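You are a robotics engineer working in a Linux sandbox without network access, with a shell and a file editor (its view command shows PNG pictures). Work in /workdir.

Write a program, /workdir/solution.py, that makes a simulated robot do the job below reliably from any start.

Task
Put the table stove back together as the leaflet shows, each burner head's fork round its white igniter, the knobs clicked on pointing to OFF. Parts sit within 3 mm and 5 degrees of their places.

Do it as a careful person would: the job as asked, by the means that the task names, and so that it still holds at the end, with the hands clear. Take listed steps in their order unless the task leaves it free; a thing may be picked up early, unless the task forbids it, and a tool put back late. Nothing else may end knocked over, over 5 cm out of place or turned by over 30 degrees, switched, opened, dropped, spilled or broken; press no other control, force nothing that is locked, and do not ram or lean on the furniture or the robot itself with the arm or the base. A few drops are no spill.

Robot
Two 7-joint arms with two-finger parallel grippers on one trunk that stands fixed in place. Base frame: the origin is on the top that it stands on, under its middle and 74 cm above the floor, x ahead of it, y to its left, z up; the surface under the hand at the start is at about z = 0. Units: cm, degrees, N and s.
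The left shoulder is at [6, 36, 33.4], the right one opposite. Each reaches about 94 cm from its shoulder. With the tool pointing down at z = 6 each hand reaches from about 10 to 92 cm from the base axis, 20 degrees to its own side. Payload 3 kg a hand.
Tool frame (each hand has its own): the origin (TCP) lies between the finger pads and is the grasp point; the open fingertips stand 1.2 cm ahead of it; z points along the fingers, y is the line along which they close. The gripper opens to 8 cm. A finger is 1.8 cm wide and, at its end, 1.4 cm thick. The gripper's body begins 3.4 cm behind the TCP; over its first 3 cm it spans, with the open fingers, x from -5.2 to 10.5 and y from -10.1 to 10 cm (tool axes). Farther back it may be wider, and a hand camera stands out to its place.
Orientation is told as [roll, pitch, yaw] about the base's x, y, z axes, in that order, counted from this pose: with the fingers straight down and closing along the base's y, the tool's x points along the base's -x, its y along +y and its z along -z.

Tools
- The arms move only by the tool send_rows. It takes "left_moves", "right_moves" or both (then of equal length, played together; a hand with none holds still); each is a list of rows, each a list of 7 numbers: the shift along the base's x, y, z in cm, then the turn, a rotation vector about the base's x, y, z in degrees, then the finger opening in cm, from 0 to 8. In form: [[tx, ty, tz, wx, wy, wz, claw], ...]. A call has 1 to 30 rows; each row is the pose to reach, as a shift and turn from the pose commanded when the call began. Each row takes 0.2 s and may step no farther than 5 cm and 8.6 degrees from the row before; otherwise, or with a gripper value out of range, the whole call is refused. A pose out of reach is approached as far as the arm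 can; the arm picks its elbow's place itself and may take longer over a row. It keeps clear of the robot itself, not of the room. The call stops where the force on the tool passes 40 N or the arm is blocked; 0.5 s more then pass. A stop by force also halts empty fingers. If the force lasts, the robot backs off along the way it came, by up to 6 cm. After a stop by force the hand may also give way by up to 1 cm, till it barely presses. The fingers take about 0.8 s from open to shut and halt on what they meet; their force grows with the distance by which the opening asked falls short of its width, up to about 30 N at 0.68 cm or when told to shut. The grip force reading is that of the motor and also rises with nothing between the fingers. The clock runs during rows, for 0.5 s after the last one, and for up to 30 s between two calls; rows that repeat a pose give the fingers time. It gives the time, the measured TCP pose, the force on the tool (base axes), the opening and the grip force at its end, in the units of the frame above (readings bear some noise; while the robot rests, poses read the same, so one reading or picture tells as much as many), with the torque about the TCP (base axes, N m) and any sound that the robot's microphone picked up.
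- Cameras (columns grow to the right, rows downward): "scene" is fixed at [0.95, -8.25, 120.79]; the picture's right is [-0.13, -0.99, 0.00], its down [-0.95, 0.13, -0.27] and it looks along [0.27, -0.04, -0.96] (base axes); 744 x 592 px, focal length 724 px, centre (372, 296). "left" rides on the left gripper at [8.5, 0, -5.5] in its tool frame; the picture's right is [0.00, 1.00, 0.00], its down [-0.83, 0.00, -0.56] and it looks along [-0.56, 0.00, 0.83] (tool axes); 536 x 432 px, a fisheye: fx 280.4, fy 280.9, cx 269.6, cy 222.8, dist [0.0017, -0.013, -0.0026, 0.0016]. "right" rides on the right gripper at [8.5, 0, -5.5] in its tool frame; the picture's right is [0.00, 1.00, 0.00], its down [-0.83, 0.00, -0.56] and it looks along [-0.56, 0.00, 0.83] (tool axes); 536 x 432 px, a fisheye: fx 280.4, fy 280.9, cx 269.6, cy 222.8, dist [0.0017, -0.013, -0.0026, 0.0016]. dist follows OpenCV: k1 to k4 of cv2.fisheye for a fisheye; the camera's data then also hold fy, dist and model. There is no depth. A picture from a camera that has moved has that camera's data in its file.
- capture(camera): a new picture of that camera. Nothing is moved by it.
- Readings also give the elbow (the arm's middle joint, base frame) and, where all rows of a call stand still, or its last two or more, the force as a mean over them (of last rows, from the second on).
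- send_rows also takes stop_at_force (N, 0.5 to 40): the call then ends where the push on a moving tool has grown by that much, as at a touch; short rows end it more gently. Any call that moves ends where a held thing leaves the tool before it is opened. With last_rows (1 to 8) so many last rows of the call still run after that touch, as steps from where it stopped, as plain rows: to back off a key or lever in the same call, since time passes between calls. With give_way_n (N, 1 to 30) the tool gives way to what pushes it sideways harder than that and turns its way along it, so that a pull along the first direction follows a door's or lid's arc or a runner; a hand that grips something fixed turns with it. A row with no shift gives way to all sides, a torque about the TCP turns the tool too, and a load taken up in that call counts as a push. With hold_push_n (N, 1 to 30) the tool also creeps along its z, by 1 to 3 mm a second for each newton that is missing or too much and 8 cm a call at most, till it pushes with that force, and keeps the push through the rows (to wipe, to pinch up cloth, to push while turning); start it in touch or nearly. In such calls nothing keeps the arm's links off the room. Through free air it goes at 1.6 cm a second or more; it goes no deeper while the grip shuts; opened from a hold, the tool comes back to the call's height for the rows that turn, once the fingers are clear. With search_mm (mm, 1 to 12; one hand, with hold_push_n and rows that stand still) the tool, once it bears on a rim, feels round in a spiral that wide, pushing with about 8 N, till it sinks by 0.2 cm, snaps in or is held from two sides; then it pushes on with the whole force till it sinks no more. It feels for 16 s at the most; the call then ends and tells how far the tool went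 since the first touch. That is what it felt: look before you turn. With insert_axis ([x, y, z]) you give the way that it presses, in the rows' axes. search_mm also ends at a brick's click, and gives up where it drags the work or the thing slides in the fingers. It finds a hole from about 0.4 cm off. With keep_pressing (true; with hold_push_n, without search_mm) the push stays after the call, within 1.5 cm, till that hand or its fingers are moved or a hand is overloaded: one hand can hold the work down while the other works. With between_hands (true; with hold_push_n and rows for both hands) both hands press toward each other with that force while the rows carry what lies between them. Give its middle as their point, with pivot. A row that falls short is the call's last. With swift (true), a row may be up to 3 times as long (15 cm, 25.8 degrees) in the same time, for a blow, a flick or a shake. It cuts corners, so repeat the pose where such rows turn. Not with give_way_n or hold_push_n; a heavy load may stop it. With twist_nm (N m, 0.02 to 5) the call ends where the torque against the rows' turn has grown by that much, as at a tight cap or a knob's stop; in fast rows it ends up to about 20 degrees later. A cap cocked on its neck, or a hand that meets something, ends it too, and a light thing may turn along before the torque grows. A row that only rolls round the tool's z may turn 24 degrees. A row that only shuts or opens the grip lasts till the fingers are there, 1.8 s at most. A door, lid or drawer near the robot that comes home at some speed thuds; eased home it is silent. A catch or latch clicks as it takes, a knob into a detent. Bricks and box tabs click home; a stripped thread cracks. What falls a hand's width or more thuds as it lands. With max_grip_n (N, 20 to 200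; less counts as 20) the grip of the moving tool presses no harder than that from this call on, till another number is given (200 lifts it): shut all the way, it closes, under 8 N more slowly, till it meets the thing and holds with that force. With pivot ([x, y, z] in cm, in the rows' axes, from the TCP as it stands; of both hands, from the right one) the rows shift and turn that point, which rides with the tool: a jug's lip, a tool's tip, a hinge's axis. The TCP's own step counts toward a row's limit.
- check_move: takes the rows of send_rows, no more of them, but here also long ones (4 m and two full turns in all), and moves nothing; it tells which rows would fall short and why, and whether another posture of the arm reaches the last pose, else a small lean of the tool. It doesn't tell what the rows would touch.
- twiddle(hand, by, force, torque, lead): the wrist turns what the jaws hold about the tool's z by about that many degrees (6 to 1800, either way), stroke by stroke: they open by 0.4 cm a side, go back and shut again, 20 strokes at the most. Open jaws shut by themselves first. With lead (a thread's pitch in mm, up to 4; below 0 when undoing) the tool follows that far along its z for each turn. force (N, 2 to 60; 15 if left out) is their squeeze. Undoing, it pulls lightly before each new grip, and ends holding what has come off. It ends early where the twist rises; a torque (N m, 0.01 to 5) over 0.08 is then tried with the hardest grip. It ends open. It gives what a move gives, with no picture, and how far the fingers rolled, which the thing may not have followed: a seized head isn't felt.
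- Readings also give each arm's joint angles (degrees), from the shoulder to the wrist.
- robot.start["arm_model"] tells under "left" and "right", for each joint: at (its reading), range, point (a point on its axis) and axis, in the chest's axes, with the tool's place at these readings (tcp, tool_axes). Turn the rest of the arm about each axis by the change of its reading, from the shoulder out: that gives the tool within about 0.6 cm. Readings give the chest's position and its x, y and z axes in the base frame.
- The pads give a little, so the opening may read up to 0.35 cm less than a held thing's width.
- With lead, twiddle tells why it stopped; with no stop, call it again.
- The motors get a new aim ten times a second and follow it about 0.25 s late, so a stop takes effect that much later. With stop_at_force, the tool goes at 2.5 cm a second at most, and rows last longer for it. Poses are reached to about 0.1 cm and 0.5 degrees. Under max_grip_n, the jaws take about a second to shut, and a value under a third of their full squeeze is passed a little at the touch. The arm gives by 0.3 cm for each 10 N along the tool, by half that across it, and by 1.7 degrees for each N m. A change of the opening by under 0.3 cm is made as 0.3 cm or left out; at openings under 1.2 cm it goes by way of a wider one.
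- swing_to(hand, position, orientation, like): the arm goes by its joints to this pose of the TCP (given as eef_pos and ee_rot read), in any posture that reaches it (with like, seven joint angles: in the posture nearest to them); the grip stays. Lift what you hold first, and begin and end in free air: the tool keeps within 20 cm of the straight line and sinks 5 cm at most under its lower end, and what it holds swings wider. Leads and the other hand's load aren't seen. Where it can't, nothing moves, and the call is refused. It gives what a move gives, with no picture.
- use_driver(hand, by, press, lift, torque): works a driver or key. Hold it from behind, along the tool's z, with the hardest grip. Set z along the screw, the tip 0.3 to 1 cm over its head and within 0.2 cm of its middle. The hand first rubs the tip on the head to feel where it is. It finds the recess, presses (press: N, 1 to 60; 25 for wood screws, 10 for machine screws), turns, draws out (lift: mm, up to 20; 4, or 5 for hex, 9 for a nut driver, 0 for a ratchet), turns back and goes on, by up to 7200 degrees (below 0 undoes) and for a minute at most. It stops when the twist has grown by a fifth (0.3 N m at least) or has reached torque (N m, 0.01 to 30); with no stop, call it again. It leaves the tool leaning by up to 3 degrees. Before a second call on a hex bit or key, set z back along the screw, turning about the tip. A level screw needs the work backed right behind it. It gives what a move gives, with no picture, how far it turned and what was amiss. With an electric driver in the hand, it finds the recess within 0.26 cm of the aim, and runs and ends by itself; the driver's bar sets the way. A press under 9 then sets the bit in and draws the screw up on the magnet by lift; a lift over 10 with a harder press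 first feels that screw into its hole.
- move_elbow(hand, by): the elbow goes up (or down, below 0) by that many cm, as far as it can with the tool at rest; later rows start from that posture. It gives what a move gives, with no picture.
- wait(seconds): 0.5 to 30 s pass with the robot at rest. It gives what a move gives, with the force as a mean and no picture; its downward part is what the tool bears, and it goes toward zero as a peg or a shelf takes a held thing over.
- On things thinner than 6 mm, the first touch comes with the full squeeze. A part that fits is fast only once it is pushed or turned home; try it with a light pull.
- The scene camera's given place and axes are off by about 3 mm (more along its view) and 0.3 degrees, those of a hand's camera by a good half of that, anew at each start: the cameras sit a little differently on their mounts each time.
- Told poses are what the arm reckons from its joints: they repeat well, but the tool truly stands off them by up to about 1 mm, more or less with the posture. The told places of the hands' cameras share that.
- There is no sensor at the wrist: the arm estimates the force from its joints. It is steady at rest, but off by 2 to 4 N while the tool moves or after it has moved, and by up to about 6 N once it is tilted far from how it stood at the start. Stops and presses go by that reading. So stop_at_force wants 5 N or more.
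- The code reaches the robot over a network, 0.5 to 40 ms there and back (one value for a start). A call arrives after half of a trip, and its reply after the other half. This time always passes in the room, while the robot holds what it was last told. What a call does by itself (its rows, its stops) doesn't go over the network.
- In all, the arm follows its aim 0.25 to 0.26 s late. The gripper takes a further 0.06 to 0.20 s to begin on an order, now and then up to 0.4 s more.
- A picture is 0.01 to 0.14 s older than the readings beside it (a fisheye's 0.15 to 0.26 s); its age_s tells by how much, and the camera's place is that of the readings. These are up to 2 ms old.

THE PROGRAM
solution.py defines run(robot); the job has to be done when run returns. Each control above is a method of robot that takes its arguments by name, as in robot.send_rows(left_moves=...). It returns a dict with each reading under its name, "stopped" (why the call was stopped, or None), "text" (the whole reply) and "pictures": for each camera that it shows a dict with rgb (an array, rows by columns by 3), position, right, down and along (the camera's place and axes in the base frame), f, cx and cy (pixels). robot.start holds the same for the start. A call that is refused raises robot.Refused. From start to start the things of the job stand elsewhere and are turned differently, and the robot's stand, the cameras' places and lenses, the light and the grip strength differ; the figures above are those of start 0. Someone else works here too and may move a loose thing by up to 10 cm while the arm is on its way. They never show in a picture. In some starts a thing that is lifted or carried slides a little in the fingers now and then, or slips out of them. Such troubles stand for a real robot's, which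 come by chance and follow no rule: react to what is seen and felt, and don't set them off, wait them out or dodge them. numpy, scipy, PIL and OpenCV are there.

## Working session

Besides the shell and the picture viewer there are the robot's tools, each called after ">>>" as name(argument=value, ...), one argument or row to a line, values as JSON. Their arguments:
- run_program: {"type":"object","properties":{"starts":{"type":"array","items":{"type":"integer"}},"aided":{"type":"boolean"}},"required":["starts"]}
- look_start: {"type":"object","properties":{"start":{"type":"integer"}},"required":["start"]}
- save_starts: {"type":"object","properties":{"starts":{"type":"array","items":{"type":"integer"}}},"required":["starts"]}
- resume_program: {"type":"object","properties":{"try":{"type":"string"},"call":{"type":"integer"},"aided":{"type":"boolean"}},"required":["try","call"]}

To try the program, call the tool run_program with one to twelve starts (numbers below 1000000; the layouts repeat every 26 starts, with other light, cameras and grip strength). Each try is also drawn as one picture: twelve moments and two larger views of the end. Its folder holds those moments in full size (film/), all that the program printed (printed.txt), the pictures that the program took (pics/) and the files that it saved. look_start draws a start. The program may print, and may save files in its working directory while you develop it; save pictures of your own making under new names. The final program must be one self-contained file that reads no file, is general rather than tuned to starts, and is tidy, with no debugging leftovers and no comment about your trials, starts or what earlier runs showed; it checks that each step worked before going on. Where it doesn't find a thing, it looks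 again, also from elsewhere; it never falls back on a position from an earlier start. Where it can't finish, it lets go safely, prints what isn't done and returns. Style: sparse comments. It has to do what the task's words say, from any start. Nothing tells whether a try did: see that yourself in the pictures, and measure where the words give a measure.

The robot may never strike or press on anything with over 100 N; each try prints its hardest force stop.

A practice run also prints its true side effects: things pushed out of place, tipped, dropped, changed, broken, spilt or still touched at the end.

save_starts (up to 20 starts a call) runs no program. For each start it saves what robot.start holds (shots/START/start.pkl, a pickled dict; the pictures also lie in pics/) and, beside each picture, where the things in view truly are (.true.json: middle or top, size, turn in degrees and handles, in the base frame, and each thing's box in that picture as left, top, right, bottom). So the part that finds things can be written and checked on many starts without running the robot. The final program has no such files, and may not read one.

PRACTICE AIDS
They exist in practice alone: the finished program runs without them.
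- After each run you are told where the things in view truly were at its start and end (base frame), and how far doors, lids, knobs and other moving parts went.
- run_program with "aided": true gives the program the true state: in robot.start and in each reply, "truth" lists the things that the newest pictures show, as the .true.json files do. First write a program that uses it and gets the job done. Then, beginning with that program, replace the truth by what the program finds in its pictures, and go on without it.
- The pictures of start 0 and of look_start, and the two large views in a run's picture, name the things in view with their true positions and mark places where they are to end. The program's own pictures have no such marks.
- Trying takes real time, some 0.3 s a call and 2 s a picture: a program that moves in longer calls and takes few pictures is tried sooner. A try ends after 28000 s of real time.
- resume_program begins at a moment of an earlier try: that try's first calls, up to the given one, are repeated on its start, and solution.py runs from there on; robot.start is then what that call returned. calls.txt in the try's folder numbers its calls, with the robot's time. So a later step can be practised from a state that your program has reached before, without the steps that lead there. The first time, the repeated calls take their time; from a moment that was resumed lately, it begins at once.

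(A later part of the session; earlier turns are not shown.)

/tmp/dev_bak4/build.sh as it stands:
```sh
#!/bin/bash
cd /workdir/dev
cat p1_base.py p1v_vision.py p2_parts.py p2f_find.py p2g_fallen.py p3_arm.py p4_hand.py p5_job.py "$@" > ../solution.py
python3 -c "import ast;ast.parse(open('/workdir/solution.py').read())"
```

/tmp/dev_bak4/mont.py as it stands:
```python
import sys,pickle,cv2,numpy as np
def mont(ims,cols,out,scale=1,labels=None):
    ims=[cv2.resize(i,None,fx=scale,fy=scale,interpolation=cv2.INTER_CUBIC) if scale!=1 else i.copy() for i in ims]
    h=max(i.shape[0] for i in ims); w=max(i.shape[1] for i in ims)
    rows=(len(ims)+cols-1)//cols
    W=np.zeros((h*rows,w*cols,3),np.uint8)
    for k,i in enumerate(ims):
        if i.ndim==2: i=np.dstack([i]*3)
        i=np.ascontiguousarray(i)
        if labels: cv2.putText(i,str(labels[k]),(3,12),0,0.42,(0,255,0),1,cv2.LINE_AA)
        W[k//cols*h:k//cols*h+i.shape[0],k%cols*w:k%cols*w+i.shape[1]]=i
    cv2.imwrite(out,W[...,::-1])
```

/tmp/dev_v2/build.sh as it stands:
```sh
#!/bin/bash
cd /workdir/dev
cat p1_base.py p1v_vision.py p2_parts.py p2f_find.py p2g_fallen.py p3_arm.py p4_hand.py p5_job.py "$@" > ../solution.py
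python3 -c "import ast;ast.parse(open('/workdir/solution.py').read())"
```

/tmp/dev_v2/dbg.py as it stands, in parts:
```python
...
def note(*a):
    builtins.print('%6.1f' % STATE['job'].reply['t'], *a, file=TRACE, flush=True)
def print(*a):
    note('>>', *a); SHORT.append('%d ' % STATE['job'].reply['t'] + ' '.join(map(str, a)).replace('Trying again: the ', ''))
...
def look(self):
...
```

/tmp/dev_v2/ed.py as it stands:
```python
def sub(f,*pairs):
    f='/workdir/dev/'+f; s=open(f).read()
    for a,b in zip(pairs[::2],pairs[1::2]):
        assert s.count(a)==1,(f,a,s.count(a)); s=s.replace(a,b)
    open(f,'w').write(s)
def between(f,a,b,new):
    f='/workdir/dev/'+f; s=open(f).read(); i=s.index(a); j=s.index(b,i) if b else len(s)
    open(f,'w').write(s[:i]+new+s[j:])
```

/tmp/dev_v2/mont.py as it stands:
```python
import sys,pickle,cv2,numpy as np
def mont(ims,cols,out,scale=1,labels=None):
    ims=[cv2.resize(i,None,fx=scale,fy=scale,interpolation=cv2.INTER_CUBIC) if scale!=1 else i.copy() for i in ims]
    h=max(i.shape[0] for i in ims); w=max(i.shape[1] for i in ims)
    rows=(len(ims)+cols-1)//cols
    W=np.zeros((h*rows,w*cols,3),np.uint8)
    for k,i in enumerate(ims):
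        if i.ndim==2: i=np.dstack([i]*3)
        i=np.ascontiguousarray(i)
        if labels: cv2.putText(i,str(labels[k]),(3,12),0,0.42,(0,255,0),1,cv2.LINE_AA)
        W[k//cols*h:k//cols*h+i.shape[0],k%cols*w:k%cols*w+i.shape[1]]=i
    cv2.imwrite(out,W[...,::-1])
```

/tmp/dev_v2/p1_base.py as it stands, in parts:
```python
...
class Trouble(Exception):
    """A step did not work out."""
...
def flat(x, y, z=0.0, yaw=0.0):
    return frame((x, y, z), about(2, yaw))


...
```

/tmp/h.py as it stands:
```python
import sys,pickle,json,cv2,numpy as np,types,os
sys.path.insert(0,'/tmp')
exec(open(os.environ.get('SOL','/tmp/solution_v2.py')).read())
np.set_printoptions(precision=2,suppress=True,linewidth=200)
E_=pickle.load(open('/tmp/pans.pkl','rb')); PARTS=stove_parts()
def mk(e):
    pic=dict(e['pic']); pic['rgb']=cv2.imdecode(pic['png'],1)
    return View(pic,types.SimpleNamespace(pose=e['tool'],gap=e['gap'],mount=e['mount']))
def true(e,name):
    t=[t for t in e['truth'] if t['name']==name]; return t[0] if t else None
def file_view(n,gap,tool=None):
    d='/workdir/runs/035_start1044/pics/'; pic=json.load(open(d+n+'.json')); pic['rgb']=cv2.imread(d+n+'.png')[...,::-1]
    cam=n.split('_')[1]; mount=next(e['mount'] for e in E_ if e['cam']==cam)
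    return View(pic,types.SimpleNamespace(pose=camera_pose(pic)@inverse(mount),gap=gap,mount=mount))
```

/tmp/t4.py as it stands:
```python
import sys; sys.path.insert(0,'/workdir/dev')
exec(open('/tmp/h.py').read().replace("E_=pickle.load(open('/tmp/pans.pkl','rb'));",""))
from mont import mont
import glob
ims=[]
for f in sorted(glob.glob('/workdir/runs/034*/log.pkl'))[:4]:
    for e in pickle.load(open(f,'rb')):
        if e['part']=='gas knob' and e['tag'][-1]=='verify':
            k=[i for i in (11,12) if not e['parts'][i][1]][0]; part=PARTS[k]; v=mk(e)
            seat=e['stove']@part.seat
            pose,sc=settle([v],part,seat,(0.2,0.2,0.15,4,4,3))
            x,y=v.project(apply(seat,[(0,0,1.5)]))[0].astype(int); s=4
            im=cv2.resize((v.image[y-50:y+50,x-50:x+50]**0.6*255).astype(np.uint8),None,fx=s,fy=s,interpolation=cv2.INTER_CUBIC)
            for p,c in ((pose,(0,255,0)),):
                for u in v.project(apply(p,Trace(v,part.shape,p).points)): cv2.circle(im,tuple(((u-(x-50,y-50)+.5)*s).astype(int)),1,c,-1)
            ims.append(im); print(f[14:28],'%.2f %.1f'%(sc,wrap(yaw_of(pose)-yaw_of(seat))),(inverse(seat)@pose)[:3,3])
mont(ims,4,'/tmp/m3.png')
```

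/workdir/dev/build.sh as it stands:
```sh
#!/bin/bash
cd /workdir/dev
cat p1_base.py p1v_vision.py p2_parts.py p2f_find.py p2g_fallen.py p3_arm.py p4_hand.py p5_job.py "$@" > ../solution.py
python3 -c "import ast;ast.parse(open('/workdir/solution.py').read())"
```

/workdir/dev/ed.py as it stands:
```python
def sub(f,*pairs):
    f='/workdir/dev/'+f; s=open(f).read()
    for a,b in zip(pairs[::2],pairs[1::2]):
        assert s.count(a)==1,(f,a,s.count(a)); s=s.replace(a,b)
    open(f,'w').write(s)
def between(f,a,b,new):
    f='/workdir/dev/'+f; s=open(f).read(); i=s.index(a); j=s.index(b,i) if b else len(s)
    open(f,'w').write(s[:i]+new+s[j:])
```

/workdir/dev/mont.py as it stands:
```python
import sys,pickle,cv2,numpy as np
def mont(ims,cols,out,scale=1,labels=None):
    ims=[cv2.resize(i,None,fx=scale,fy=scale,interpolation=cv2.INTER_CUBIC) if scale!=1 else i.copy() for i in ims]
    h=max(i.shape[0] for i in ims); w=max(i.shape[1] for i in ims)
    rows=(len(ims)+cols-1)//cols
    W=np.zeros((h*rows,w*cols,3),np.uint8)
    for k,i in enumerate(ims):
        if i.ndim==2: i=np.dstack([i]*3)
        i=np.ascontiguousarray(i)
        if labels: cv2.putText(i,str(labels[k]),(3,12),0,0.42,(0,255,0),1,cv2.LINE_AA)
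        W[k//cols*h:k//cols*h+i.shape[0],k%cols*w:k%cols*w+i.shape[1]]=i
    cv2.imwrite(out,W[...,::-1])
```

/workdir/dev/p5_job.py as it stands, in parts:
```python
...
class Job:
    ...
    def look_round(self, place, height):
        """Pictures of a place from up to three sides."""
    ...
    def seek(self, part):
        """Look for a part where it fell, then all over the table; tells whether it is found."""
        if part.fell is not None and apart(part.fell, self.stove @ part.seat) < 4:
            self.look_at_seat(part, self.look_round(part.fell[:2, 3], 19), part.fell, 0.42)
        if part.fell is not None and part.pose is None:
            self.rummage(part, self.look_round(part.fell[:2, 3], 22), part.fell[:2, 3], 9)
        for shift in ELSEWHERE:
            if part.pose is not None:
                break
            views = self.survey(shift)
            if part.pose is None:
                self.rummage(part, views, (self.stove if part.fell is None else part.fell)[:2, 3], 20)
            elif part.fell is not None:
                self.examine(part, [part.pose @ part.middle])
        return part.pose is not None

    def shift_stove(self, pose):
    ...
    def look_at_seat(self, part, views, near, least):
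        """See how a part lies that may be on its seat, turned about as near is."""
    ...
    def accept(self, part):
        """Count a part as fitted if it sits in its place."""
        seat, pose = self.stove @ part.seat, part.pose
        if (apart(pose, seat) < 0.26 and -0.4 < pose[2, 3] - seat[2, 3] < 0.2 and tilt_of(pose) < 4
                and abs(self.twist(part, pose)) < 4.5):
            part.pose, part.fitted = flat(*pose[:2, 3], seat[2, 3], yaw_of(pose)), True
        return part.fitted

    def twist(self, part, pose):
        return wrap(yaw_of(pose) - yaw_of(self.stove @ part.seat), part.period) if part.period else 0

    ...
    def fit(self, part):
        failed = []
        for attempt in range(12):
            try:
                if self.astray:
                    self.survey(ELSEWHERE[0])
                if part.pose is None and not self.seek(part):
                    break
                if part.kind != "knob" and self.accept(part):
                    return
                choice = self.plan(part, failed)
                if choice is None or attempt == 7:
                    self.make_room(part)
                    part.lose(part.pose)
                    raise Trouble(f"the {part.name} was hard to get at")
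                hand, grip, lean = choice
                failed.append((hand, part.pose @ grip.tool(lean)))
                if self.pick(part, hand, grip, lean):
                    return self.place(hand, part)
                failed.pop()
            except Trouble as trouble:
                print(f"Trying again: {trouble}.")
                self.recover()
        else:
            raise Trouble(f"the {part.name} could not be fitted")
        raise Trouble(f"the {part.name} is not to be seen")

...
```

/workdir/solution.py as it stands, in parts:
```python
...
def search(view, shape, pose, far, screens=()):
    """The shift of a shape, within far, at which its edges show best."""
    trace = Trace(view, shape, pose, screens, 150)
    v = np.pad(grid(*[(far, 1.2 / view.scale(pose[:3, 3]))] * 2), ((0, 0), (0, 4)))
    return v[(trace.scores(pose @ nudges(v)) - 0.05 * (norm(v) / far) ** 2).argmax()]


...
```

View /tmp/m3.png

```text
The path /tmp/m3.png does not exist. Please provide a valid path.
```

```bash
cd /workdir; sed -i "s/'rb'));\",\"\")/'rb')); \",\"\")/" /tmp/t4.py; SOL=/tmp/solution_v3.py python3 /tmp/t4.py
```

```text
034_start202/l 0.82 1.3 [ 0.04 -0.    0.03]
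034_start202/l 0.73 0.8 [ 0.08  0.01 -0.09]
034_start203/l 0.78 0.4 [ 0.07 -0.   -0.02]
034_start203/l 0.78 1.7 [ 0.07  0.01 -0.07]
034_start204/l 0.83 1.6 [ 0.06 -0.01 -0.1 ]
034_start204/l 0.83 1.8 [0.17 0.   0.  ]
034_start205/l 0.80 1.3 [ 0.07  0.06 -0.03]
034_start205/l 0.76 2.9 [-0.06  0.05 -0.03]
```

View /tmp/m3.png

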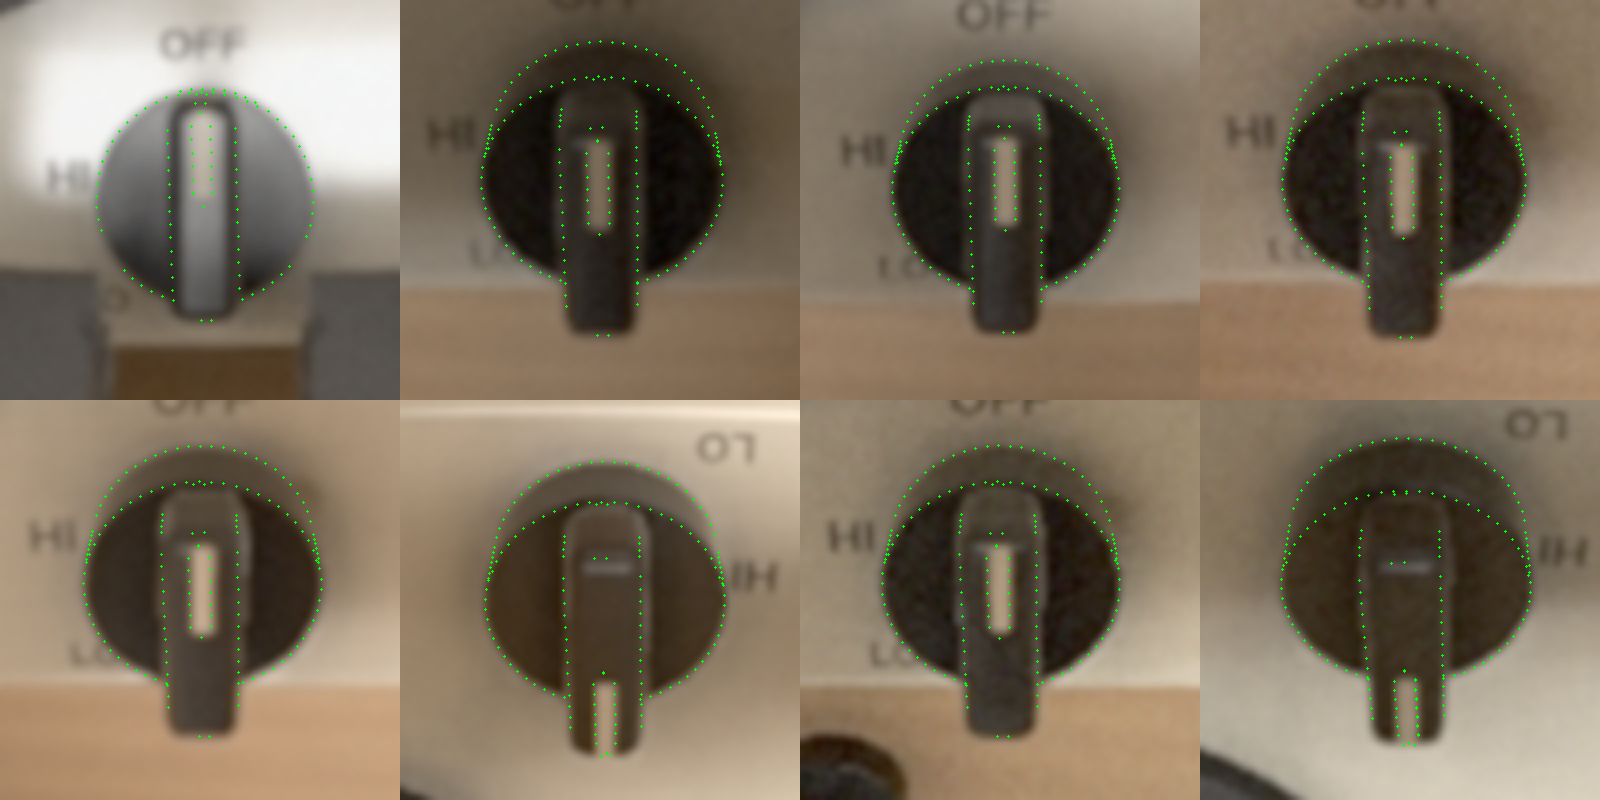

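```bash
cd /workdir/dev; cat > inj5.py <<'E'


# ======== fault injection: mis-turn the pans once, and always take the second look
DONE, _sight, _fit = set(), Job.sight, Job.fit
def sight(job, hand, view):
    seat, part = _sight(job, hand, view), hand.load
    if part.kind == 'pan' and part not in DONE:
        DONE.add(part); sign = np.sign(np.sin(job.reply['t'] * 1000))
        seat = seat @ flat(0, 0, 0, sign * (5.5 if part.name[0] == 's' else 4.5))
    return seat
Job.sight = sight
def verify(job, hand, part):
    near = part.pose
    for again in (False, True):
        job.look_at_seat(part, job.look_round(near[:2, 3], 19) if again else [hand.look()], near, 0.33)
        note('TWIST', again, part.name, None if part.pose is None else '%.1f' % job.twist(part, part.pose))
    if part.pose is not None and job.accept(part): return note('FITTED', part.name)
    raise Trouble(f"the {part.name} does not sit right")
Job.verify = verify
def fit(job, part):
    if part.kind in ('pan', 'head', 'knob'): return _fit(job, part)
Job.fit = fit
E
./build.sh dbg.py inj5.py
```

```text
(no output)
```

>>> run_program(
  starts=[208,211,214,217,220,223,226,229],
  aided=true,
)

```text
start 208: the program ran to its end; ended at 506 s after 312 calls; force stops 0; side effects: none; picture: runs/039_start208/film.png
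truly, at the start (base frame, cm): table stove middle [42.4, -6.1, 4.0], turned -92.0 degrees; large drip pan middle [12.2, 17.1, 0.7], turned -132.0 degrees; large burner head middle [38.6, 41.6, 0.9], turned -65.0 degrees; large flame crown middle [45.0, -39.8, 0.6], turned -4.0 degrees; large burner cap middle [52.0, 36.7, 0.7], turned 11.0 degrees; large pan support middle [52.7, 23.4, 2.6], turned -174.0 degrees; small drip pan middle [28.1, -51.1, 0.7], turned 109.0 degrees; small burner head middle [57.1, -61.2, 0.9], turned 167.0 degrees; small flame crown middle [22.6, -20.2, 0.6], turned 88.0 degrees; small burner cap middle [49.0, -29.8, 0.7], turned 84.0 degrees; small pan support middle [63.3, -38.6, 2.6], turned -4.0 degrees; coffee pot ring middle [23.0, -29.6, 0.6], turned -96.0 degrees; gas knob middle [12.2, -12.2, 1.4], turned 127.0 degrees; gas knob middle [37.0, -36.2, 1.4], turned 57.0 degrees; leaflet middle [67.2, -7.9, 13.3], turned -91.0 degrees
truly, at the end (base frame, cm): table stove middle [42.4, -6.1, 4.0], turned -92.0 degrees; large drip pan middle [44.0, 3.5, 6.7], turned -88.0 degrees; large burner head middle [44.7, 3.5, 7.2], turned -92.0 degrees; large flame crown middle [45.0, -39.8, 0.6], turned -4.0 degrees; large burner cap middle [52.0, 36.7, 0.7], turned 11.0 degrees; large pan support middle [52.7, 23.4, 2.6], turned -174.0 degrees; small drip pan middle [43.4, -16.3, 6.7], turned -97.0 degrees; small burner head middle [43.9, -16.5, 7.2], turned -91.0 degrees; small flame crown middle [22.6, -20.2, 0.6], turned 88.0 degrees; small burner cap middle [49.0, -29.8, 0.7], turned 84.0 degrees; small pan support middle [63.3, -38.6, 2.6], turned -4.0 degrees; coffee pot ring middle [23.0, -29.6, 0.6], turned -96.0 degrees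; gas knob middle [33.5, -9.3, 7.5], turned -92.0 degrees; gas knob middle [33.8, -2.1, 7.5], turned -92.0 degrees
91 large drip pan is no longer where it was. | 250 small drip pan does not sit right. | 506 Not done: large flame crown, small flame crown, large burner cap, small burner cap, large pan support, small pan support, coffee pot ring.

start 211: the program ran to its end; ended at 537 s after 335 calls; force stops 0; side effects: none; picture: runs/039_start211/film.png
truly, at the start (base frame, cm): table stove middle [41.8, -8.0, 4.0], turned -90.0 degrees; large drip pan middle [12.6, 10.8, 0.7], turned 171.0 degrees; large burner head middle [27.1, 32.3, 0.9], turned -178.0 degrees; large flame crown middle [16.9, -26.1, 0.6], turned 66.0 degrees; large burner cap middle [26.9, 17.9, 0.7], turned 110.0 degrees; large pan support middle [48.5, 22.0, 2.6], turned -92.0 degrees; small drip pan middle [30.7, -39.8, 0.7], turned 11.0 degrees; small burner head middle [16.6, -43.4, 0.9], turned 19.0 degrees; small flame crown middle [14.2, -9.9, 0.6], turned 18.0 degrees; small burner cap middle [37.6, -58.5, 0.7], turned -72.0 degrees; small pan support middle [57.7, -37.7, 2.6], turned 87.0 degrees; coffee pot ring middle [24.1, -12.9, 0.6], turned -87.0 degrees; gas knob middle [25.0, -26.4, 1.4], turned -161.0 degrees; gas knob middle [41.9, -33.6, 1.4], turned -11.0 degrees; leaflet middle [67.4, -8.0, 13.3], turned -90.0 degrees
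truly, at the end (base frame, cm): table stove middle [41.7, -8.0, 4.0], turned -90.0 degrees; large drip pan middle [43.0, 1.8, 6.7], turned -91.0 degrees; large burner head middle [43.7, 1.7, 7.2], turned -90.0 degrees; large flame crown middle [16.9, -26.1, 0.6], turned 66.0 degrees; large burner cap middle [26.9, 17.9, 0.7], turned 110.0 degrees; large pan support middle [48.5, 22.0, 2.6], turned -92.0 degrees; small drip pan middle [42.9, -18.4, 6.7], turned -85.0 degrees; small burner head middle [43.7, -18.3, 7.2], turned -92.0 degrees; small flame crown middle [14.2, -9.9, 0.6], turned 18.0 degrees; small burner cap middle [37.6, -58.5, 0.7], turned -72.0 degrees; small pan support middle [57.7, -37.7, 2.6], turned 87.0 degrees; coffee pot ring middle [24.1, -12.9, 0.6], turned -87.0 degrees; gas knob middle [33.0, -11.6, 7.5], turned -90.0 degrees; gas knob middle [33.0, -4.4, 7.5], turned -90.0 degrees
225 large burner head is no longer where it was. | refused | 536 Not done: large flame crown, small flame crown, large burner cap, small burner cap, large pan support, small pan support, coffee pot ring.

start 214: the program ran to its end; ended at 465 s after 300 calls; force stops 0; side effects: none; picture: runs/039_start214/film.png
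truly, at the start (base frame, cm): table stove middle [41.9, 2.7, 4.0], turned -93.0 degrees; large drip pan middle [29.0, 32.5, 0.7], turned -160.0 degrees; large burner head middle [31.6, 50.7, 0.9], turned -58.0 degrees; large flame crown middle [14.4, -8.3, 0.6], turned 76.0 degrees; large burner cap middle [49.7, 46.7, 0.7], turned -91.0 degrees; large pan support middle [46.9, 32.5, 2.6], turned -90.0 degrees; small drip pan middle [10.0, -19.5, 0.7], turned -176.0 degrees; small burner head middle [36.7, -44.5, 0.9], turned 126.0 degrees; small flame crown middle [22.5, 16.6, 0.6], turned 51.0 degrees; small burner cap middle [40.6, -27.9, 0.7], turned 31.0 degrees; small pan support middle [60.9, -28.7, 2.6], turned -97.0 degrees; coffee pot ring middle [12.5, 2.7, 0.6], turned -27.0 degrees; gas knob middle [25.0, -1.8, 1.4], turned 73.0 degrees; gas knob middle [25.5, -20.7, 1.4], turned -79.0 degrees; leaflet middle [66.1, 1.9, 13.3], turned -90.0 degrees
truly, at the end (base frame, cm): table stove middle [41.9, 2.6, 4.0], turned -93.0 degrees; large drip pan middle [43.7, 12.2, 6.7], turned -93.0 degrees; large burner head middle [44.3, 12.3, 7.2], turned -93.0 degrees; large flame crown middle [14.4, -8.3, 0.6], turned 76.0 degrees; large burner cap middle [49.7, 46.7, 0.7], turned -91.0 degrees; large pan support middle [46.9, 32.5, 2.6], turned -90.0 degrees; small drip pan middle [42.7, -7.7, 6.7], turned -94.0 degrees; small burner head middle [43.2, -7.7, 7.2], turned -93.0 degrees; small flame crown middle [22.5, 16.6, 0.6], turned 51.0 degrees; small burner cap middle [40.6, -27.9, 0.7], turned 31.0 degrees; small pan support middle [60.9, -28.7, 2.6], turned -97.0 degrees; coffee pot ring middle [12.5, 2.7, 0.6], turned -27.0 degrees; gas knob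 middle [33.4, 6.7, 7.5], turned -93.0 degrees; gas knob middle [33.0, -0.5, 7.5], turned -93.0 degrees
465 Not done: large flame crown, small flame crown, large burner cap, small burner cap, large pan support, small pan support, coffee pot ring.

start 217: the program ran to its end; ended at 656 s after 368 calls; force stops 0; side effects: none; picture: runs/039_start217/film.png
truly, at the start (base frame, cm): table stove middle [36.5, 4.0, 4.0], turned -90.0 degrees; large drip pan middle [17.3, 52.5, 0.7], turned -54.0 degrees; large burner head middle [38.4, 57.0, 0.9], turned -176.0 degrees; large flame crown middle [18.3, -6.8, 0.6], turned 65.0 degrees; large burner cap middle [55.7, 42.6, 0.7], turned -70.0 degrees; large pan support middle [41.7, 36.5, 2.6], turned -92.0 degrees; small drip pan middle [28.4, -23.8, 0.7], turned -162.0 degrees; small burner head middle [32.8, -38.2, 0.9], turned 36.0 degrees; small flame crown middle [19.9, 9.0, 0.6], turned -147.0 degrees; small burner cap middle [44.9, -39.4, 0.7], turned 98.0 degrees; small pan support middle [47.9, -26.4, 2.6], turned -74.0 degrees; coffee pot ring middle [19.0, 26.8, 0.6], turned 82.0 degrees; gas knob middle [7.6, 17.5, 1.4], turned 90.0 degrees; gas knob middle [17.2, 19.2, 1.4], turned -84.0 degrees; leaflet middle [59.7, 4.7, 13.3], turned -90.0 degrees
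truly, at the end (base frame, cm): table stove middle [36.5, 4.0, 4.0], turned -90.0 degrees; large drip pan middle [37.6, 13.7, 6.7], turned -90.0 degrees; large burner head middle [38.4, 13.7, 7.2], turned -90.0 degrees; large flame crown middle [18.3, -6.8, 0.6], turned 65.0 degrees; large burner cap middle [55.7, 42.6, 0.7], turned -70.0 degrees; large pan support middle [41.7, 36.5, 2.6], turned -92.0 degrees; small drip pan middle [37.8, -6.4, 6.7], turned -90.0 degrees; small burner head middle [38.5, -6.3, 7.2], turned -91.0 degrees; small flame crown middle [19.9, 9.0, 0.6], turned -147.0 degrees; small burner cap middle [44.9, -39.4, 0.7], turned 98.0 degrees; small pan support middle [47.9, -26.4, 2.6], turned -74.0 degrees; coffee pot ring middle [19.0, 26.8, 0.6], turned 82.0 degrees; gas knob middle [27.8, 0.4, 7.5], turned -89.0 degrees; gas knob middle [27.7, 7.6, 7.5], turned -90.0 degrees
119 there is no free way for the left arm. | 287 small drip pan does not sit right. | 564 gas knob has to be taken another way. | 655 Not done: large flame crown, small flame crown, large burner cap, small burner cap, large pan support, small pan support, coffee pot ring.

start 220: the program ran to its end; ended at 537 s after 320 calls; force stops 0; side effects: none; picture: runs/039_start220/film.png
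truly, at the start (base frame, cm): table stove middle [41.8, -8.0, 4.0], turned -90.0 degrees; large drip pan middle [18.8, 25.8, 0.7], turned 176.0 degrees; large burner head middle [36.0, 44.9, 0.9], turned 65.0 degrees; large flame crown middle [23.0, -18.7, 0.6], turned 102.0 degrees; large burner cap middle [47.6, 42.7, 0.7], turned -134.0 degrees; large pan support middle [54.9, 24.9, 2.6], turned -109.0 degrees; small drip pan middle [24.9, -36.6, 0.7], turned -39.0 degrees; small burner head middle [39.4, -41.6, 0.9], turned -180.0 degrees; small flame crown middle [8.6, -14.4, 0.6], turned -150.0 degrees; small burner cap middle [20.3, -56.3, 0.7], turned -74.0 degrees; small pan support middle [55.9, -58.8, 2.6], turned 91.0 degrees; coffee pot ring middle [17.9, 10.8, 0.6], turned 27.0 degrees; gas knob middle [41.4, 16.5, 1.4], turned -22.0 degrees; gas knob middle [16.1, -24.4, 1.4], turned 2.0 degrees; leaflet middle [66.1, -8.5, 13.3], turned -90.0 degrees
truly, at the end (base frame, cm): table stove middle [41.8, -8.0, 4.0], turned -90.0 degrees; large drip pan middle [43.0, 1.8, 6.7], turned -94.0 degrees; large burner head middle [43.7, 1.7, 7.2], turned -90.0 degrees; large flame crown middle [23.0, -18.7, 0.6], turned 102.0 degrees; large burner cap middle [47.6, 42.7, 0.7], turned -134.0 degrees; large pan support middle [54.9, 24.9, 2.6], turned -109.0 degrees; small drip pan middle [43.1, -18.4, 6.7], turned -90.0 degrees; small burner head middle [43.7, -18.3, 7.2], turned -90.0 degrees; small flame crown middle [8.6, -14.4, 0.6], turned -150.0 degrees; small burner cap middle [20.3, -56.3, 0.7], turned -74.0 degrees; small pan support middle [55.9, -58.8, 2.6], turned 91.0 degrees; coffee pot ring middle [17.9, 10.8, 0.6], turned 27.0 degrees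; gas knob middle [33.0, -4.4, 7.5], turned -90.0 degrees; gas knob middle [33.0, -11.6, 7.5], turned -91.0 degrees
156 small drip pan is no longer where it was. | 536 Not done: large flame crown, small flame crown, large burner cap, small burner cap, large pan support, small pan support, coffee pot ring.

start 223: the program ran to its end; ended at 505 s after 310 calls; force stops 0; side effects: none; picture: runs/039_start223/film.png
truly, at the start (base frame, cm): table stove middle [43.8, 3.0, 4.0], turned -89.0 degrees; large drip pan middle [29.4, 37.4, 0.7], turned 58.0 degrees; large burner head middle [52.6, 51.5, 0.9], turned -112.0 degrees; large flame crown middle [18.7, -10.5, 0.6], turned 57.0 degrees; large burner cap middle [34.4, 53.9, 0.7], turned 116.0 degrees; large pan support middle [55.3, 36.8, 2.6], turned -175.0 degrees; small drip pan middle [35.0, -32.6, 0.7], turned -176.0 degrees; small burner head middle [20.2, -51.2, 0.9], turned 115.0 degrees; small flame crown middle [7.7, 20.6, 0.6], turned 149.0 degrees; small burner cap middle [45.9, -41.2, 0.7], turned 32.0 degrees; small pan support middle [52.4, -27.5, 2.6], turned -95.0 degrees; coffee pot ring middle [21.0, 9.2, 0.6], turned -48.0 degrees; gas knob middle [13.2, 8.5, 1.4], turned -5.0 degrees; gas knob middle [26.1, -22.0, 1.4], turned -54.0 degrees; leaflet middle [67.4, 2.0, 13.3], turned -90.0 degrees
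truly, at the end (base frame, cm): table stove middle [43.8, 3.0, 4.0], turned -89.0 degrees; large drip pan middle [45.0, 12.8, 6.7], turned -93.0 degrees; large burner head middle [45.6, 12.7, 7.2], turned -90.0 degrees; large flame crown middle [18.7, -10.5, 0.6], turned 57.0 degrees; large burner cap middle [34.4, 53.9, 0.7], turned 116.0 degrees; large pan support middle [55.3, 36.8, 2.6], turned -175.0 degrees; small drip pan middle [45.2, -7.4, 6.7], turned -89.0 degrees; small burner head middle [45.8, -7.3, 7.2], turned -90.0 degrees; small flame crown middle [7.7, 20.6, 0.6], turned 149.0 degrees; small burner cap middle [45.9, -41.2, 0.7], turned 32.0 degrees; small pan support middle [52.4, -27.5, 2.6], turned -95.0 degrees; coffee pot ring middle [21.0, 9.2, 0.6], turned -48.0 degrees; gas knob middle [35.1, -0.7, 7.5], turned -89.0 degrees; gas knob middle [35.0, 6.5, 7.5], turned -89.0 degrees
186 small drip pan does not sit right. | 505 Not done: large flame crown, small flame crown, large burner cap, small burner cap, large pan support, small pan support, coffee pot ring.

start 226: the program ran to its end; ended at 673 s after 396 calls; force stops 0; side effects: none; picture: runs/039_start226/film.png
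truly, at the start (base frame, cm): table stove middle [43.0, -0.3, 4.0], turned -92.0 degrees; large drip pan middle [25.6, 31.3, 0.7], turned -150.0 degrees; large burner head middle [42.6, 49.4, 0.9], turned 73.0 degrees; large flame crown middle [13.3, -19.3, 0.6], turned -60.0 degrees; large pan support middle [46.9, 34.7, 2.6], turned -99.0 degrees; small drip pan middle [38.4, -33.8, 0.7], turned 83.0 degrees; small burner head middle [42.0, -50.2, 0.9], turned -86.0 degrees; small flame crown middle [25.8, 16.9, 0.6], turned 175.0 degrees; small burner cap middle [22.2, -18.9, 0.7], turned -128.0 degrees; small pan support middle [56.2, -30.6, 2.6], turned -72.0 degrees; coffee pot ring middle [22.2, 8.8, 0.6], turned 5.0 degrees; gas knob middle [14.1, 12.6, 1.4], turned -98.0 degrees; gas knob middle [9.1, 0.7, 1.4], turned -106.0 degrees; leaflet middle [67.4, 2.0, 13.3], turned -90.0 degrees
truly, at the end (base frame, cm): table stove middle [43.0, -0.3, 4.0], turned -92.0 degrees; large drip pan middle [44.5, 9.3, 6.7], turned -91.0 degrees; large burner head middle [45.2, 9.4, 7.2], turned -91.0 degrees; large flame crown middle [13.3, -19.3, 0.6], turned -60.0 degrees; large burner cap middle [18.9, 46.7, 0.7], turned -92.0 degrees; large pan support middle [46.9, 34.7, 2.6], turned -99.0 degrees; small drip pan middle [44.0, -10.7, 6.7], turned -91.0 degrees; small burner head middle [44.7, -10.6, 7.2], turned -91.0 degrees; small flame crown middle [25.8, 16.9, 0.6], turned 175.0 degrees; small burner cap middle [22.2, -18.9, 0.7], turned -128.0 degrees; small pan support middle [56.2, -30.6, 2.6], turned -72.0 degrees; coffee pot ring middle [22.2, 8.8, 0.6], turned 5.0 degrees; gas knob middle [34.4, 3.6, 7.5], turned -92.0 degrees; gas knob middle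 [34.2, -3.6, 7.5], turned -92.0 degrees
88 large drip pan is no longer where it was. | 184 large drip pan does not sit right. | 302 small drip pan does not sit right. | 455 small burner head has to be taken another way. | 672 Not done: large flame crown, small flame crown, large burner cap, small burner cap, large pan support, small pan support, coffee pot ring.

start 229: the program ran to its end; ended at 547 s after 324 calls; force stops 0; side effects: none; picture: runs/039_start229/film.png
truly, at the start (base frame, cm): table stove middle [43.6, -16.6, 4.0], turned -88.0 degrees; large drip pan middle [20.1, 10.5, 0.7], turned 144.0 degrees; large burner head middle [42.2, 33.6, 0.9], turned -9.0 degrees; large flame crown middle [24.9, -26.3, 0.6], turned -65.0 degrees; large burner cap middle [34.4, 11.3, 0.7], turned -173.0 degrees; large pan support middle [47.0, 13.8, 2.6], turned -90.0 degrees; small drip pan middle [38.2, -50.8, 0.7], turned -179.0 degrees; small burner head middle [45.0, -69.6, 0.9], turned 128.0 degrees; small flame crown middle [21.9, -7.6, 0.6], turned -143.0 degrees; small burner cap middle [46.6, -62.2, 0.7], turned -98.0 degrees; small pan support middle [54.7, -48.1, 2.6], turned -5.0 degrees; coffee pot ring middle [12.4, -8.9, 0.6], turned 117.0 degrees; gas knob middle [32.6, -40.5, 1.4], turned 65.0 degrees; gas knob middle [17.5, -41.2, 1.4], turned -66.0 degrees; leaflet middle [67.6, -16.8, 13.3], turned -90.0 degrees
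truly, at the end (base frame, cm): table stove middle [43.5, -16.6, 4.0], turned -88.0 degrees; large drip pan middle [44.6, -6.9, 6.7], turned -84.0 degrees; large burner head middle [45.2, -6.9, 7.2], turned -88.0 degrees; large flame crown middle [24.9, -26.3, 0.6], turned -65.0 degrees; large burner cap middle [34.4, 11.3, 0.7], turned -173.0 degrees; large pan support middle [47.0, 13.8, 2.6], turned -90.0 degrees; small drip pan middle [45.1, -26.8, 6.7], turned -88.0 degrees; small burner head middle [45.7, -26.8, 7.2], turned -88.0 degrees; small flame crown middle [21.9, -7.6, 0.6], turned -143.0 degrees; small burner cap middle [46.6, -62.2, 0.7], turned -98.0 degrees; small pan support middle [54.7, -48.1, 2.6], turned -5.0 degrees; coffee pot ring middle [12.4, -8.9, 0.6], turned 117.0 degrees; gas knob middle [34.7, -13.2, 7.5], turned -88.0 degrees; gas knob middle [34.9, -20.4, 7.5], turned -89.0 degrees
349 gas knob has to be taken another way. | 546 Not done: large flame crown, small flame crown, large burner cap, small burner cap, large pan support, small pan support, coffee pot ring.
```

```bash
cd /workdir; cp /tmp/solution_v2.py solution.py; python3 - <<'E'
import re,glob
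for f in sorted(glob.glob('/workdir/runs/039*/trace.txt')):
    s=f.split('/')[3][-3:]+' '; err=None
    for l in open(f):
        m=re.search(r'verify (.*?) (\d\.\d\d) err \[(.*?)\] yaw (\S+)',l)
        if m: err=m[4]; sc=m[2]
        m=re.search(r'TWIST (\S+) (.*) (\S+)$',l)
        if m: s+=('| %s%s '%(m[2][0].upper(),m[2].split()[-1]) if m[1]=='False' else '')+'%s(e%s) '%(m[3],err)
        if 'does not sit' in l: s+='REJ '
    print(s)
E
grep -n -A22 "does not sit right" runs/039_start208/trace.txt | cut -c1-190 | head -40; grep -n -B3 -A6 "no free way" runs/039_start217/trace.txt | cut -c1-190
```

```text
208 | Lpan 4.3(e-0.0) 4.5(e0.1) | Span -4.5(e0.1) -5.2(e-0.6) REJ | Lhead 0.2(e-0.1) 0.4(e0.2) | Shead 0.0(e-1.3) 0.8(e-0.5) | Gknob 0.0(e-0.3) 0.3(e0.1) | Gknob 1.5(e1.3) 1.2(e0.9) 
211 | Lpan -0.3(e0.4) -1.2(e-0.5) | Span 5.0(e-0.2) 4.3(e-1.0) | Lhead 0.4(e0.2) 0.5(e0.3) | Shead -0.8(e1.0) -1.8(e0.0) | Gknob -0.5(e-0.7) 0.9(e0.6) | Gknob -1.8(e-2.1) 0.6(e0.4) 
214 | Lpan -1.2(e-1.4) 0.1(e-0.0) | Span -0.1(e0.6) -0.3(e0.4) | Lhead 0.3(e-0.0) 0.4(e0.1) | Shead 0.4(e0.2) 0.2(e0.1) | Gknob -1.9(e-2.2) -0.9(e-1.1) | Gknob 0.1(e-0.2) -1.6(e-1.9) 
217 | Lpan -0.1(e-0.1) 0.4(e0.5) | Span 5.0(e0.1) 4.7(e-0.2) REJ | Span -0.5(e-0.4) -0.2(e-0.1) | Lhead 0.1(e0.2) -0.4(e-0.3) | Shead -0.4(e0.5) -0.9(e0.2) | Gknob 1.8(e2.1) -0.5(e-0.2) | Gknob -0.3(e-1.1) -1.4(e-2.4) 
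220 | Lpan -4.3(e-0.5) -4.2(e-0.4) | Span -0.1(e-0.3) 0.4(e0.3) | Lhead -0.1(e-0.4) 0.1(e-0.2) | Shead -0.7(e-0.9) -0.0(e-0.2) | Gknob 0.7(e0.6) -0.3(e-0.5) | Gknob -1.0(e-0.2) -1.9(e-1.1) 
223 | Lpan -3.2(e0.7) -4.2(e-0.3) | Span 5.3(e-0.8) 5.3(e-0.7) REJ | Span -0.6(e-0.6) -0.6(e-0.6) | Lhead 0.3(e1.3) -0.4(e0.6) | Shead -0.9(e0.1) -0.4(e0.5) | Gknob 0.3(e0.4) -1.1(e-1.0) | Gknob -1.4(e-1.5) -1.3(e-1.3) 
226 | Lpan -4.1(e0.4) -4.5(e-0.1) REJ | Lpan 0.6(e0.1) 0.3(e-0.1) | Span 4.8(e0.3) 5.0(e0.6) REJ | Span -0.2(e-0.7) 0.3(e-0.1) | Lhead 0.7(e0.3) 0.6(e0.2) | Shead -0.2(e-0.8) 0.3(e-0.2) | Gknob 1.6(e2.0) -0.6(e-0.1) | Gknob 0.4(e0.9) -1.1(e-0.5) 
229 | Lpan 4.8(e0.2) 3.9(e-0.6) | Span 0.5(e-0.0) -0.1(e-0.7) | Lhead -0.2(e-0.8) 0.2(e-0.4) | Shead 0.5(e-0.0) 0.5(e-0.0) | Gknob -0.6(e-1.1) 0.2(e-0.4) | Gknob -0.0(e0.3) -0.6(e-0.2) 
43: 250.8 >> Trying again: the small drip pan does not sit right.
44- 250.8 PLAN small drip pan [ 43.4  -16.35   5.98] right 225 [ 0.   -5.12  0.36] 0 cpu 2.8
45- 259.3   #38 match small drip pan 0.84 err [-0.01 -0.13 -0.02] yaw -16.1 tilt 0.4/0 true [43.4, -16.3, 6.7]
46- 259.3 PLAN small drip pan [ 43.4  -16.43   5.98] right 225 [ 0.   -5.12  0.36] 0 cpu 2.9
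47- 265.8   #39 match small drip pan 0.81 err [-0.02 -0.13 -0.02] yaw 0.4 tilt 0.4/0 true [43.4, -16.3, 6.7]
48- 265.8 PLAN large burner head [37.9  41.39  0.  ] left 210 [0.   0.   0.12] 0 cpu 2.0
49- 281.5   #40 match large burner head 0.67 err [0.02 0.02 0.  ] yaw -0.1 tilt 0.0/0 true [38.6, 41.6, 0.9]
50- 284.1   #41 locate 0.56 moved [ 0.03 -0.07] 0.27
51- 293.1   #42 inspect large burner head 0.70 err [ 0.06 -0.03  0.01] yaw -0.9 tilt 0.8/1 true [38.6, 41.6, 14.4] gap 5.35 n 1 col 1.00
52- 299.9   #43 inspect large burner head 0.65 err [-0.   -0.05 -0.02] yaw -0.2 tilt 0.2/1 true [44.8, 3.6, 13.7] gap 5.35 n 1 col 1.00
53- 299.9   #43 sight_stove 0.83 moved [-0.04 -0.04] 0.04
54- 302.6   #44 inspect large burner head 0.63 err [ 0.03 -0.06  0.03] yaw -0.6 tilt 0.2/0 true [44.7, 3.6, 10.0] gap 5.35 n 1 col 1.00
55- 307.8      send_rows left [44.12  3.55  7.6 ] F [-1.9, 0.4, 0.3] gap 5.35 | the force on the tool changed by as much as was asked; the commanded p | []
56- 307.8   home True [ 0.04 -0.03 -0.01]
57- 311.9   #45 sight_stove 0.87 moved [0.   0.02] -0.01
58- 311.9   #45 verify large burner head 0.56 err [0.14 0.05 0.07] yaw -0.1 tilt 0.6/0 true [44.7, 3.5, 7.2] gap 6.16 n 1 col 1.00
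59- 311.9 TWIST False large burner head 0.2
60- 331.6   #46 sight_stove 0.89 moved [-0.01 -0.  ] 0.06
61- 331.6   #46 verify large burner head 0.65 err [ 0.07  0.03 -0.03] yaw 0.2 tilt 0.4/0 true [44.7, 3.5, 7.2] gap 7.94 n 3 col 1.00
62- 331.6 TWIST True large burner head 0.4
63- 331.6 FITTED large burner head
64- 331.6 PLAN small burner head [ 57.1 -60.7   0. ] right 15 [0.   0.   0.12] 0 cpu 0.3
65- 340.5   #49 match small burner head 0.73 err [ 0.02 -0.04 -0.  ] yaw -0.1 tilt 0.0/0 true [57.1, -61.2, 0.9]
7- 107.2   #12 match large drip pan 0.83 err [-0.1   0.02  0.  ] yaw -0.2 tilt 0.0/0 true [17.3, 52.5, 0.7]
8- 111.0   #13 locate 0.81 moved [-0.02 -0.09] 0.01
9- 119.4   #14 inspect large drip pan 0.83 err [-0.14  0.    0.03] yaw 0.1 tilt 2.0/2 true [17.7, 52.6, 14.0] gap 0.15 n 1 col 1.00
10: 119.4 >> Trying again: there is no free way for the left arm.
11- 139.6 PLAN large drip pan [17.6  52.65  0.  ] left 240 [0.   6.42 0.36] 0 cpu 15.8
12- 164.1   #15 match large drip pan 0.89 err [-0.13  0.05  0.  ] yaw 0.3 tilt 0.0/0 true [17.7, 52.6, 0.7]
13- 166.9   #16 locate 0.87 moved [-0.01 -0.01] -0.45
14- 175.4   #17 inspect large drip pan 0.89 err [-0.1   0.04  0.02] yaw -0.5 tilt 1.1/1 true [24.8, 52.3, 14.1] gap 0.15 n 1 col 1.00
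15- 187.3   #18 inspect large drip pan 0.76 err [ 0.06 -0.07  0.05] yaw -0.4 tilt 0.4/0 true [30.7, 17.8, 13.2] gap 0.15 n 1 col 0.91
16- 187.3   #18 sight_stove 0.84 moved [-0.05 -0.13] -0.14
```

```bash
cd /workdir/dev; python3 - <<'E'
from ed import sub
sub('p5_job.py','abs(self.twist(part, pose)) < 4.5):','abs(self.twist(part, pose)) < 4):',
'''                if part.pose is None and not self.seek(part):
                    break
                if part.kind != "knob" and self.accept(part):
                    return
''','''                if part.pose is None:
                    if not self.seek(part):
                        break
                    if part.kind != "knob" and self.accept(part):
                        return
''')
E
./build.sh; cp ../solution.py /tmp/solution_v3.py; md5sum ../solution.py; awk 'length>120' ../solution.py | wc -l; grep -n "open(\|pickle\|truth\|import " ../solution.py; python3 -m pyflakes ../solution.py 2>&1 | head; diff /tmp/solution_v2.py ../solution.py | grep -c '^>'
```

```text
3fbb57e946072e530eced8f0bd50b254  ../solution.py
0
2:from functools import cache
3:from itertools import product
5:import cv2
6:import numpy as np
7:from scipy.optimize import linear_sum_assignment
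8:from scipy.spatial.transform import Rotation
python3.13: No module named pyflakes
21
```

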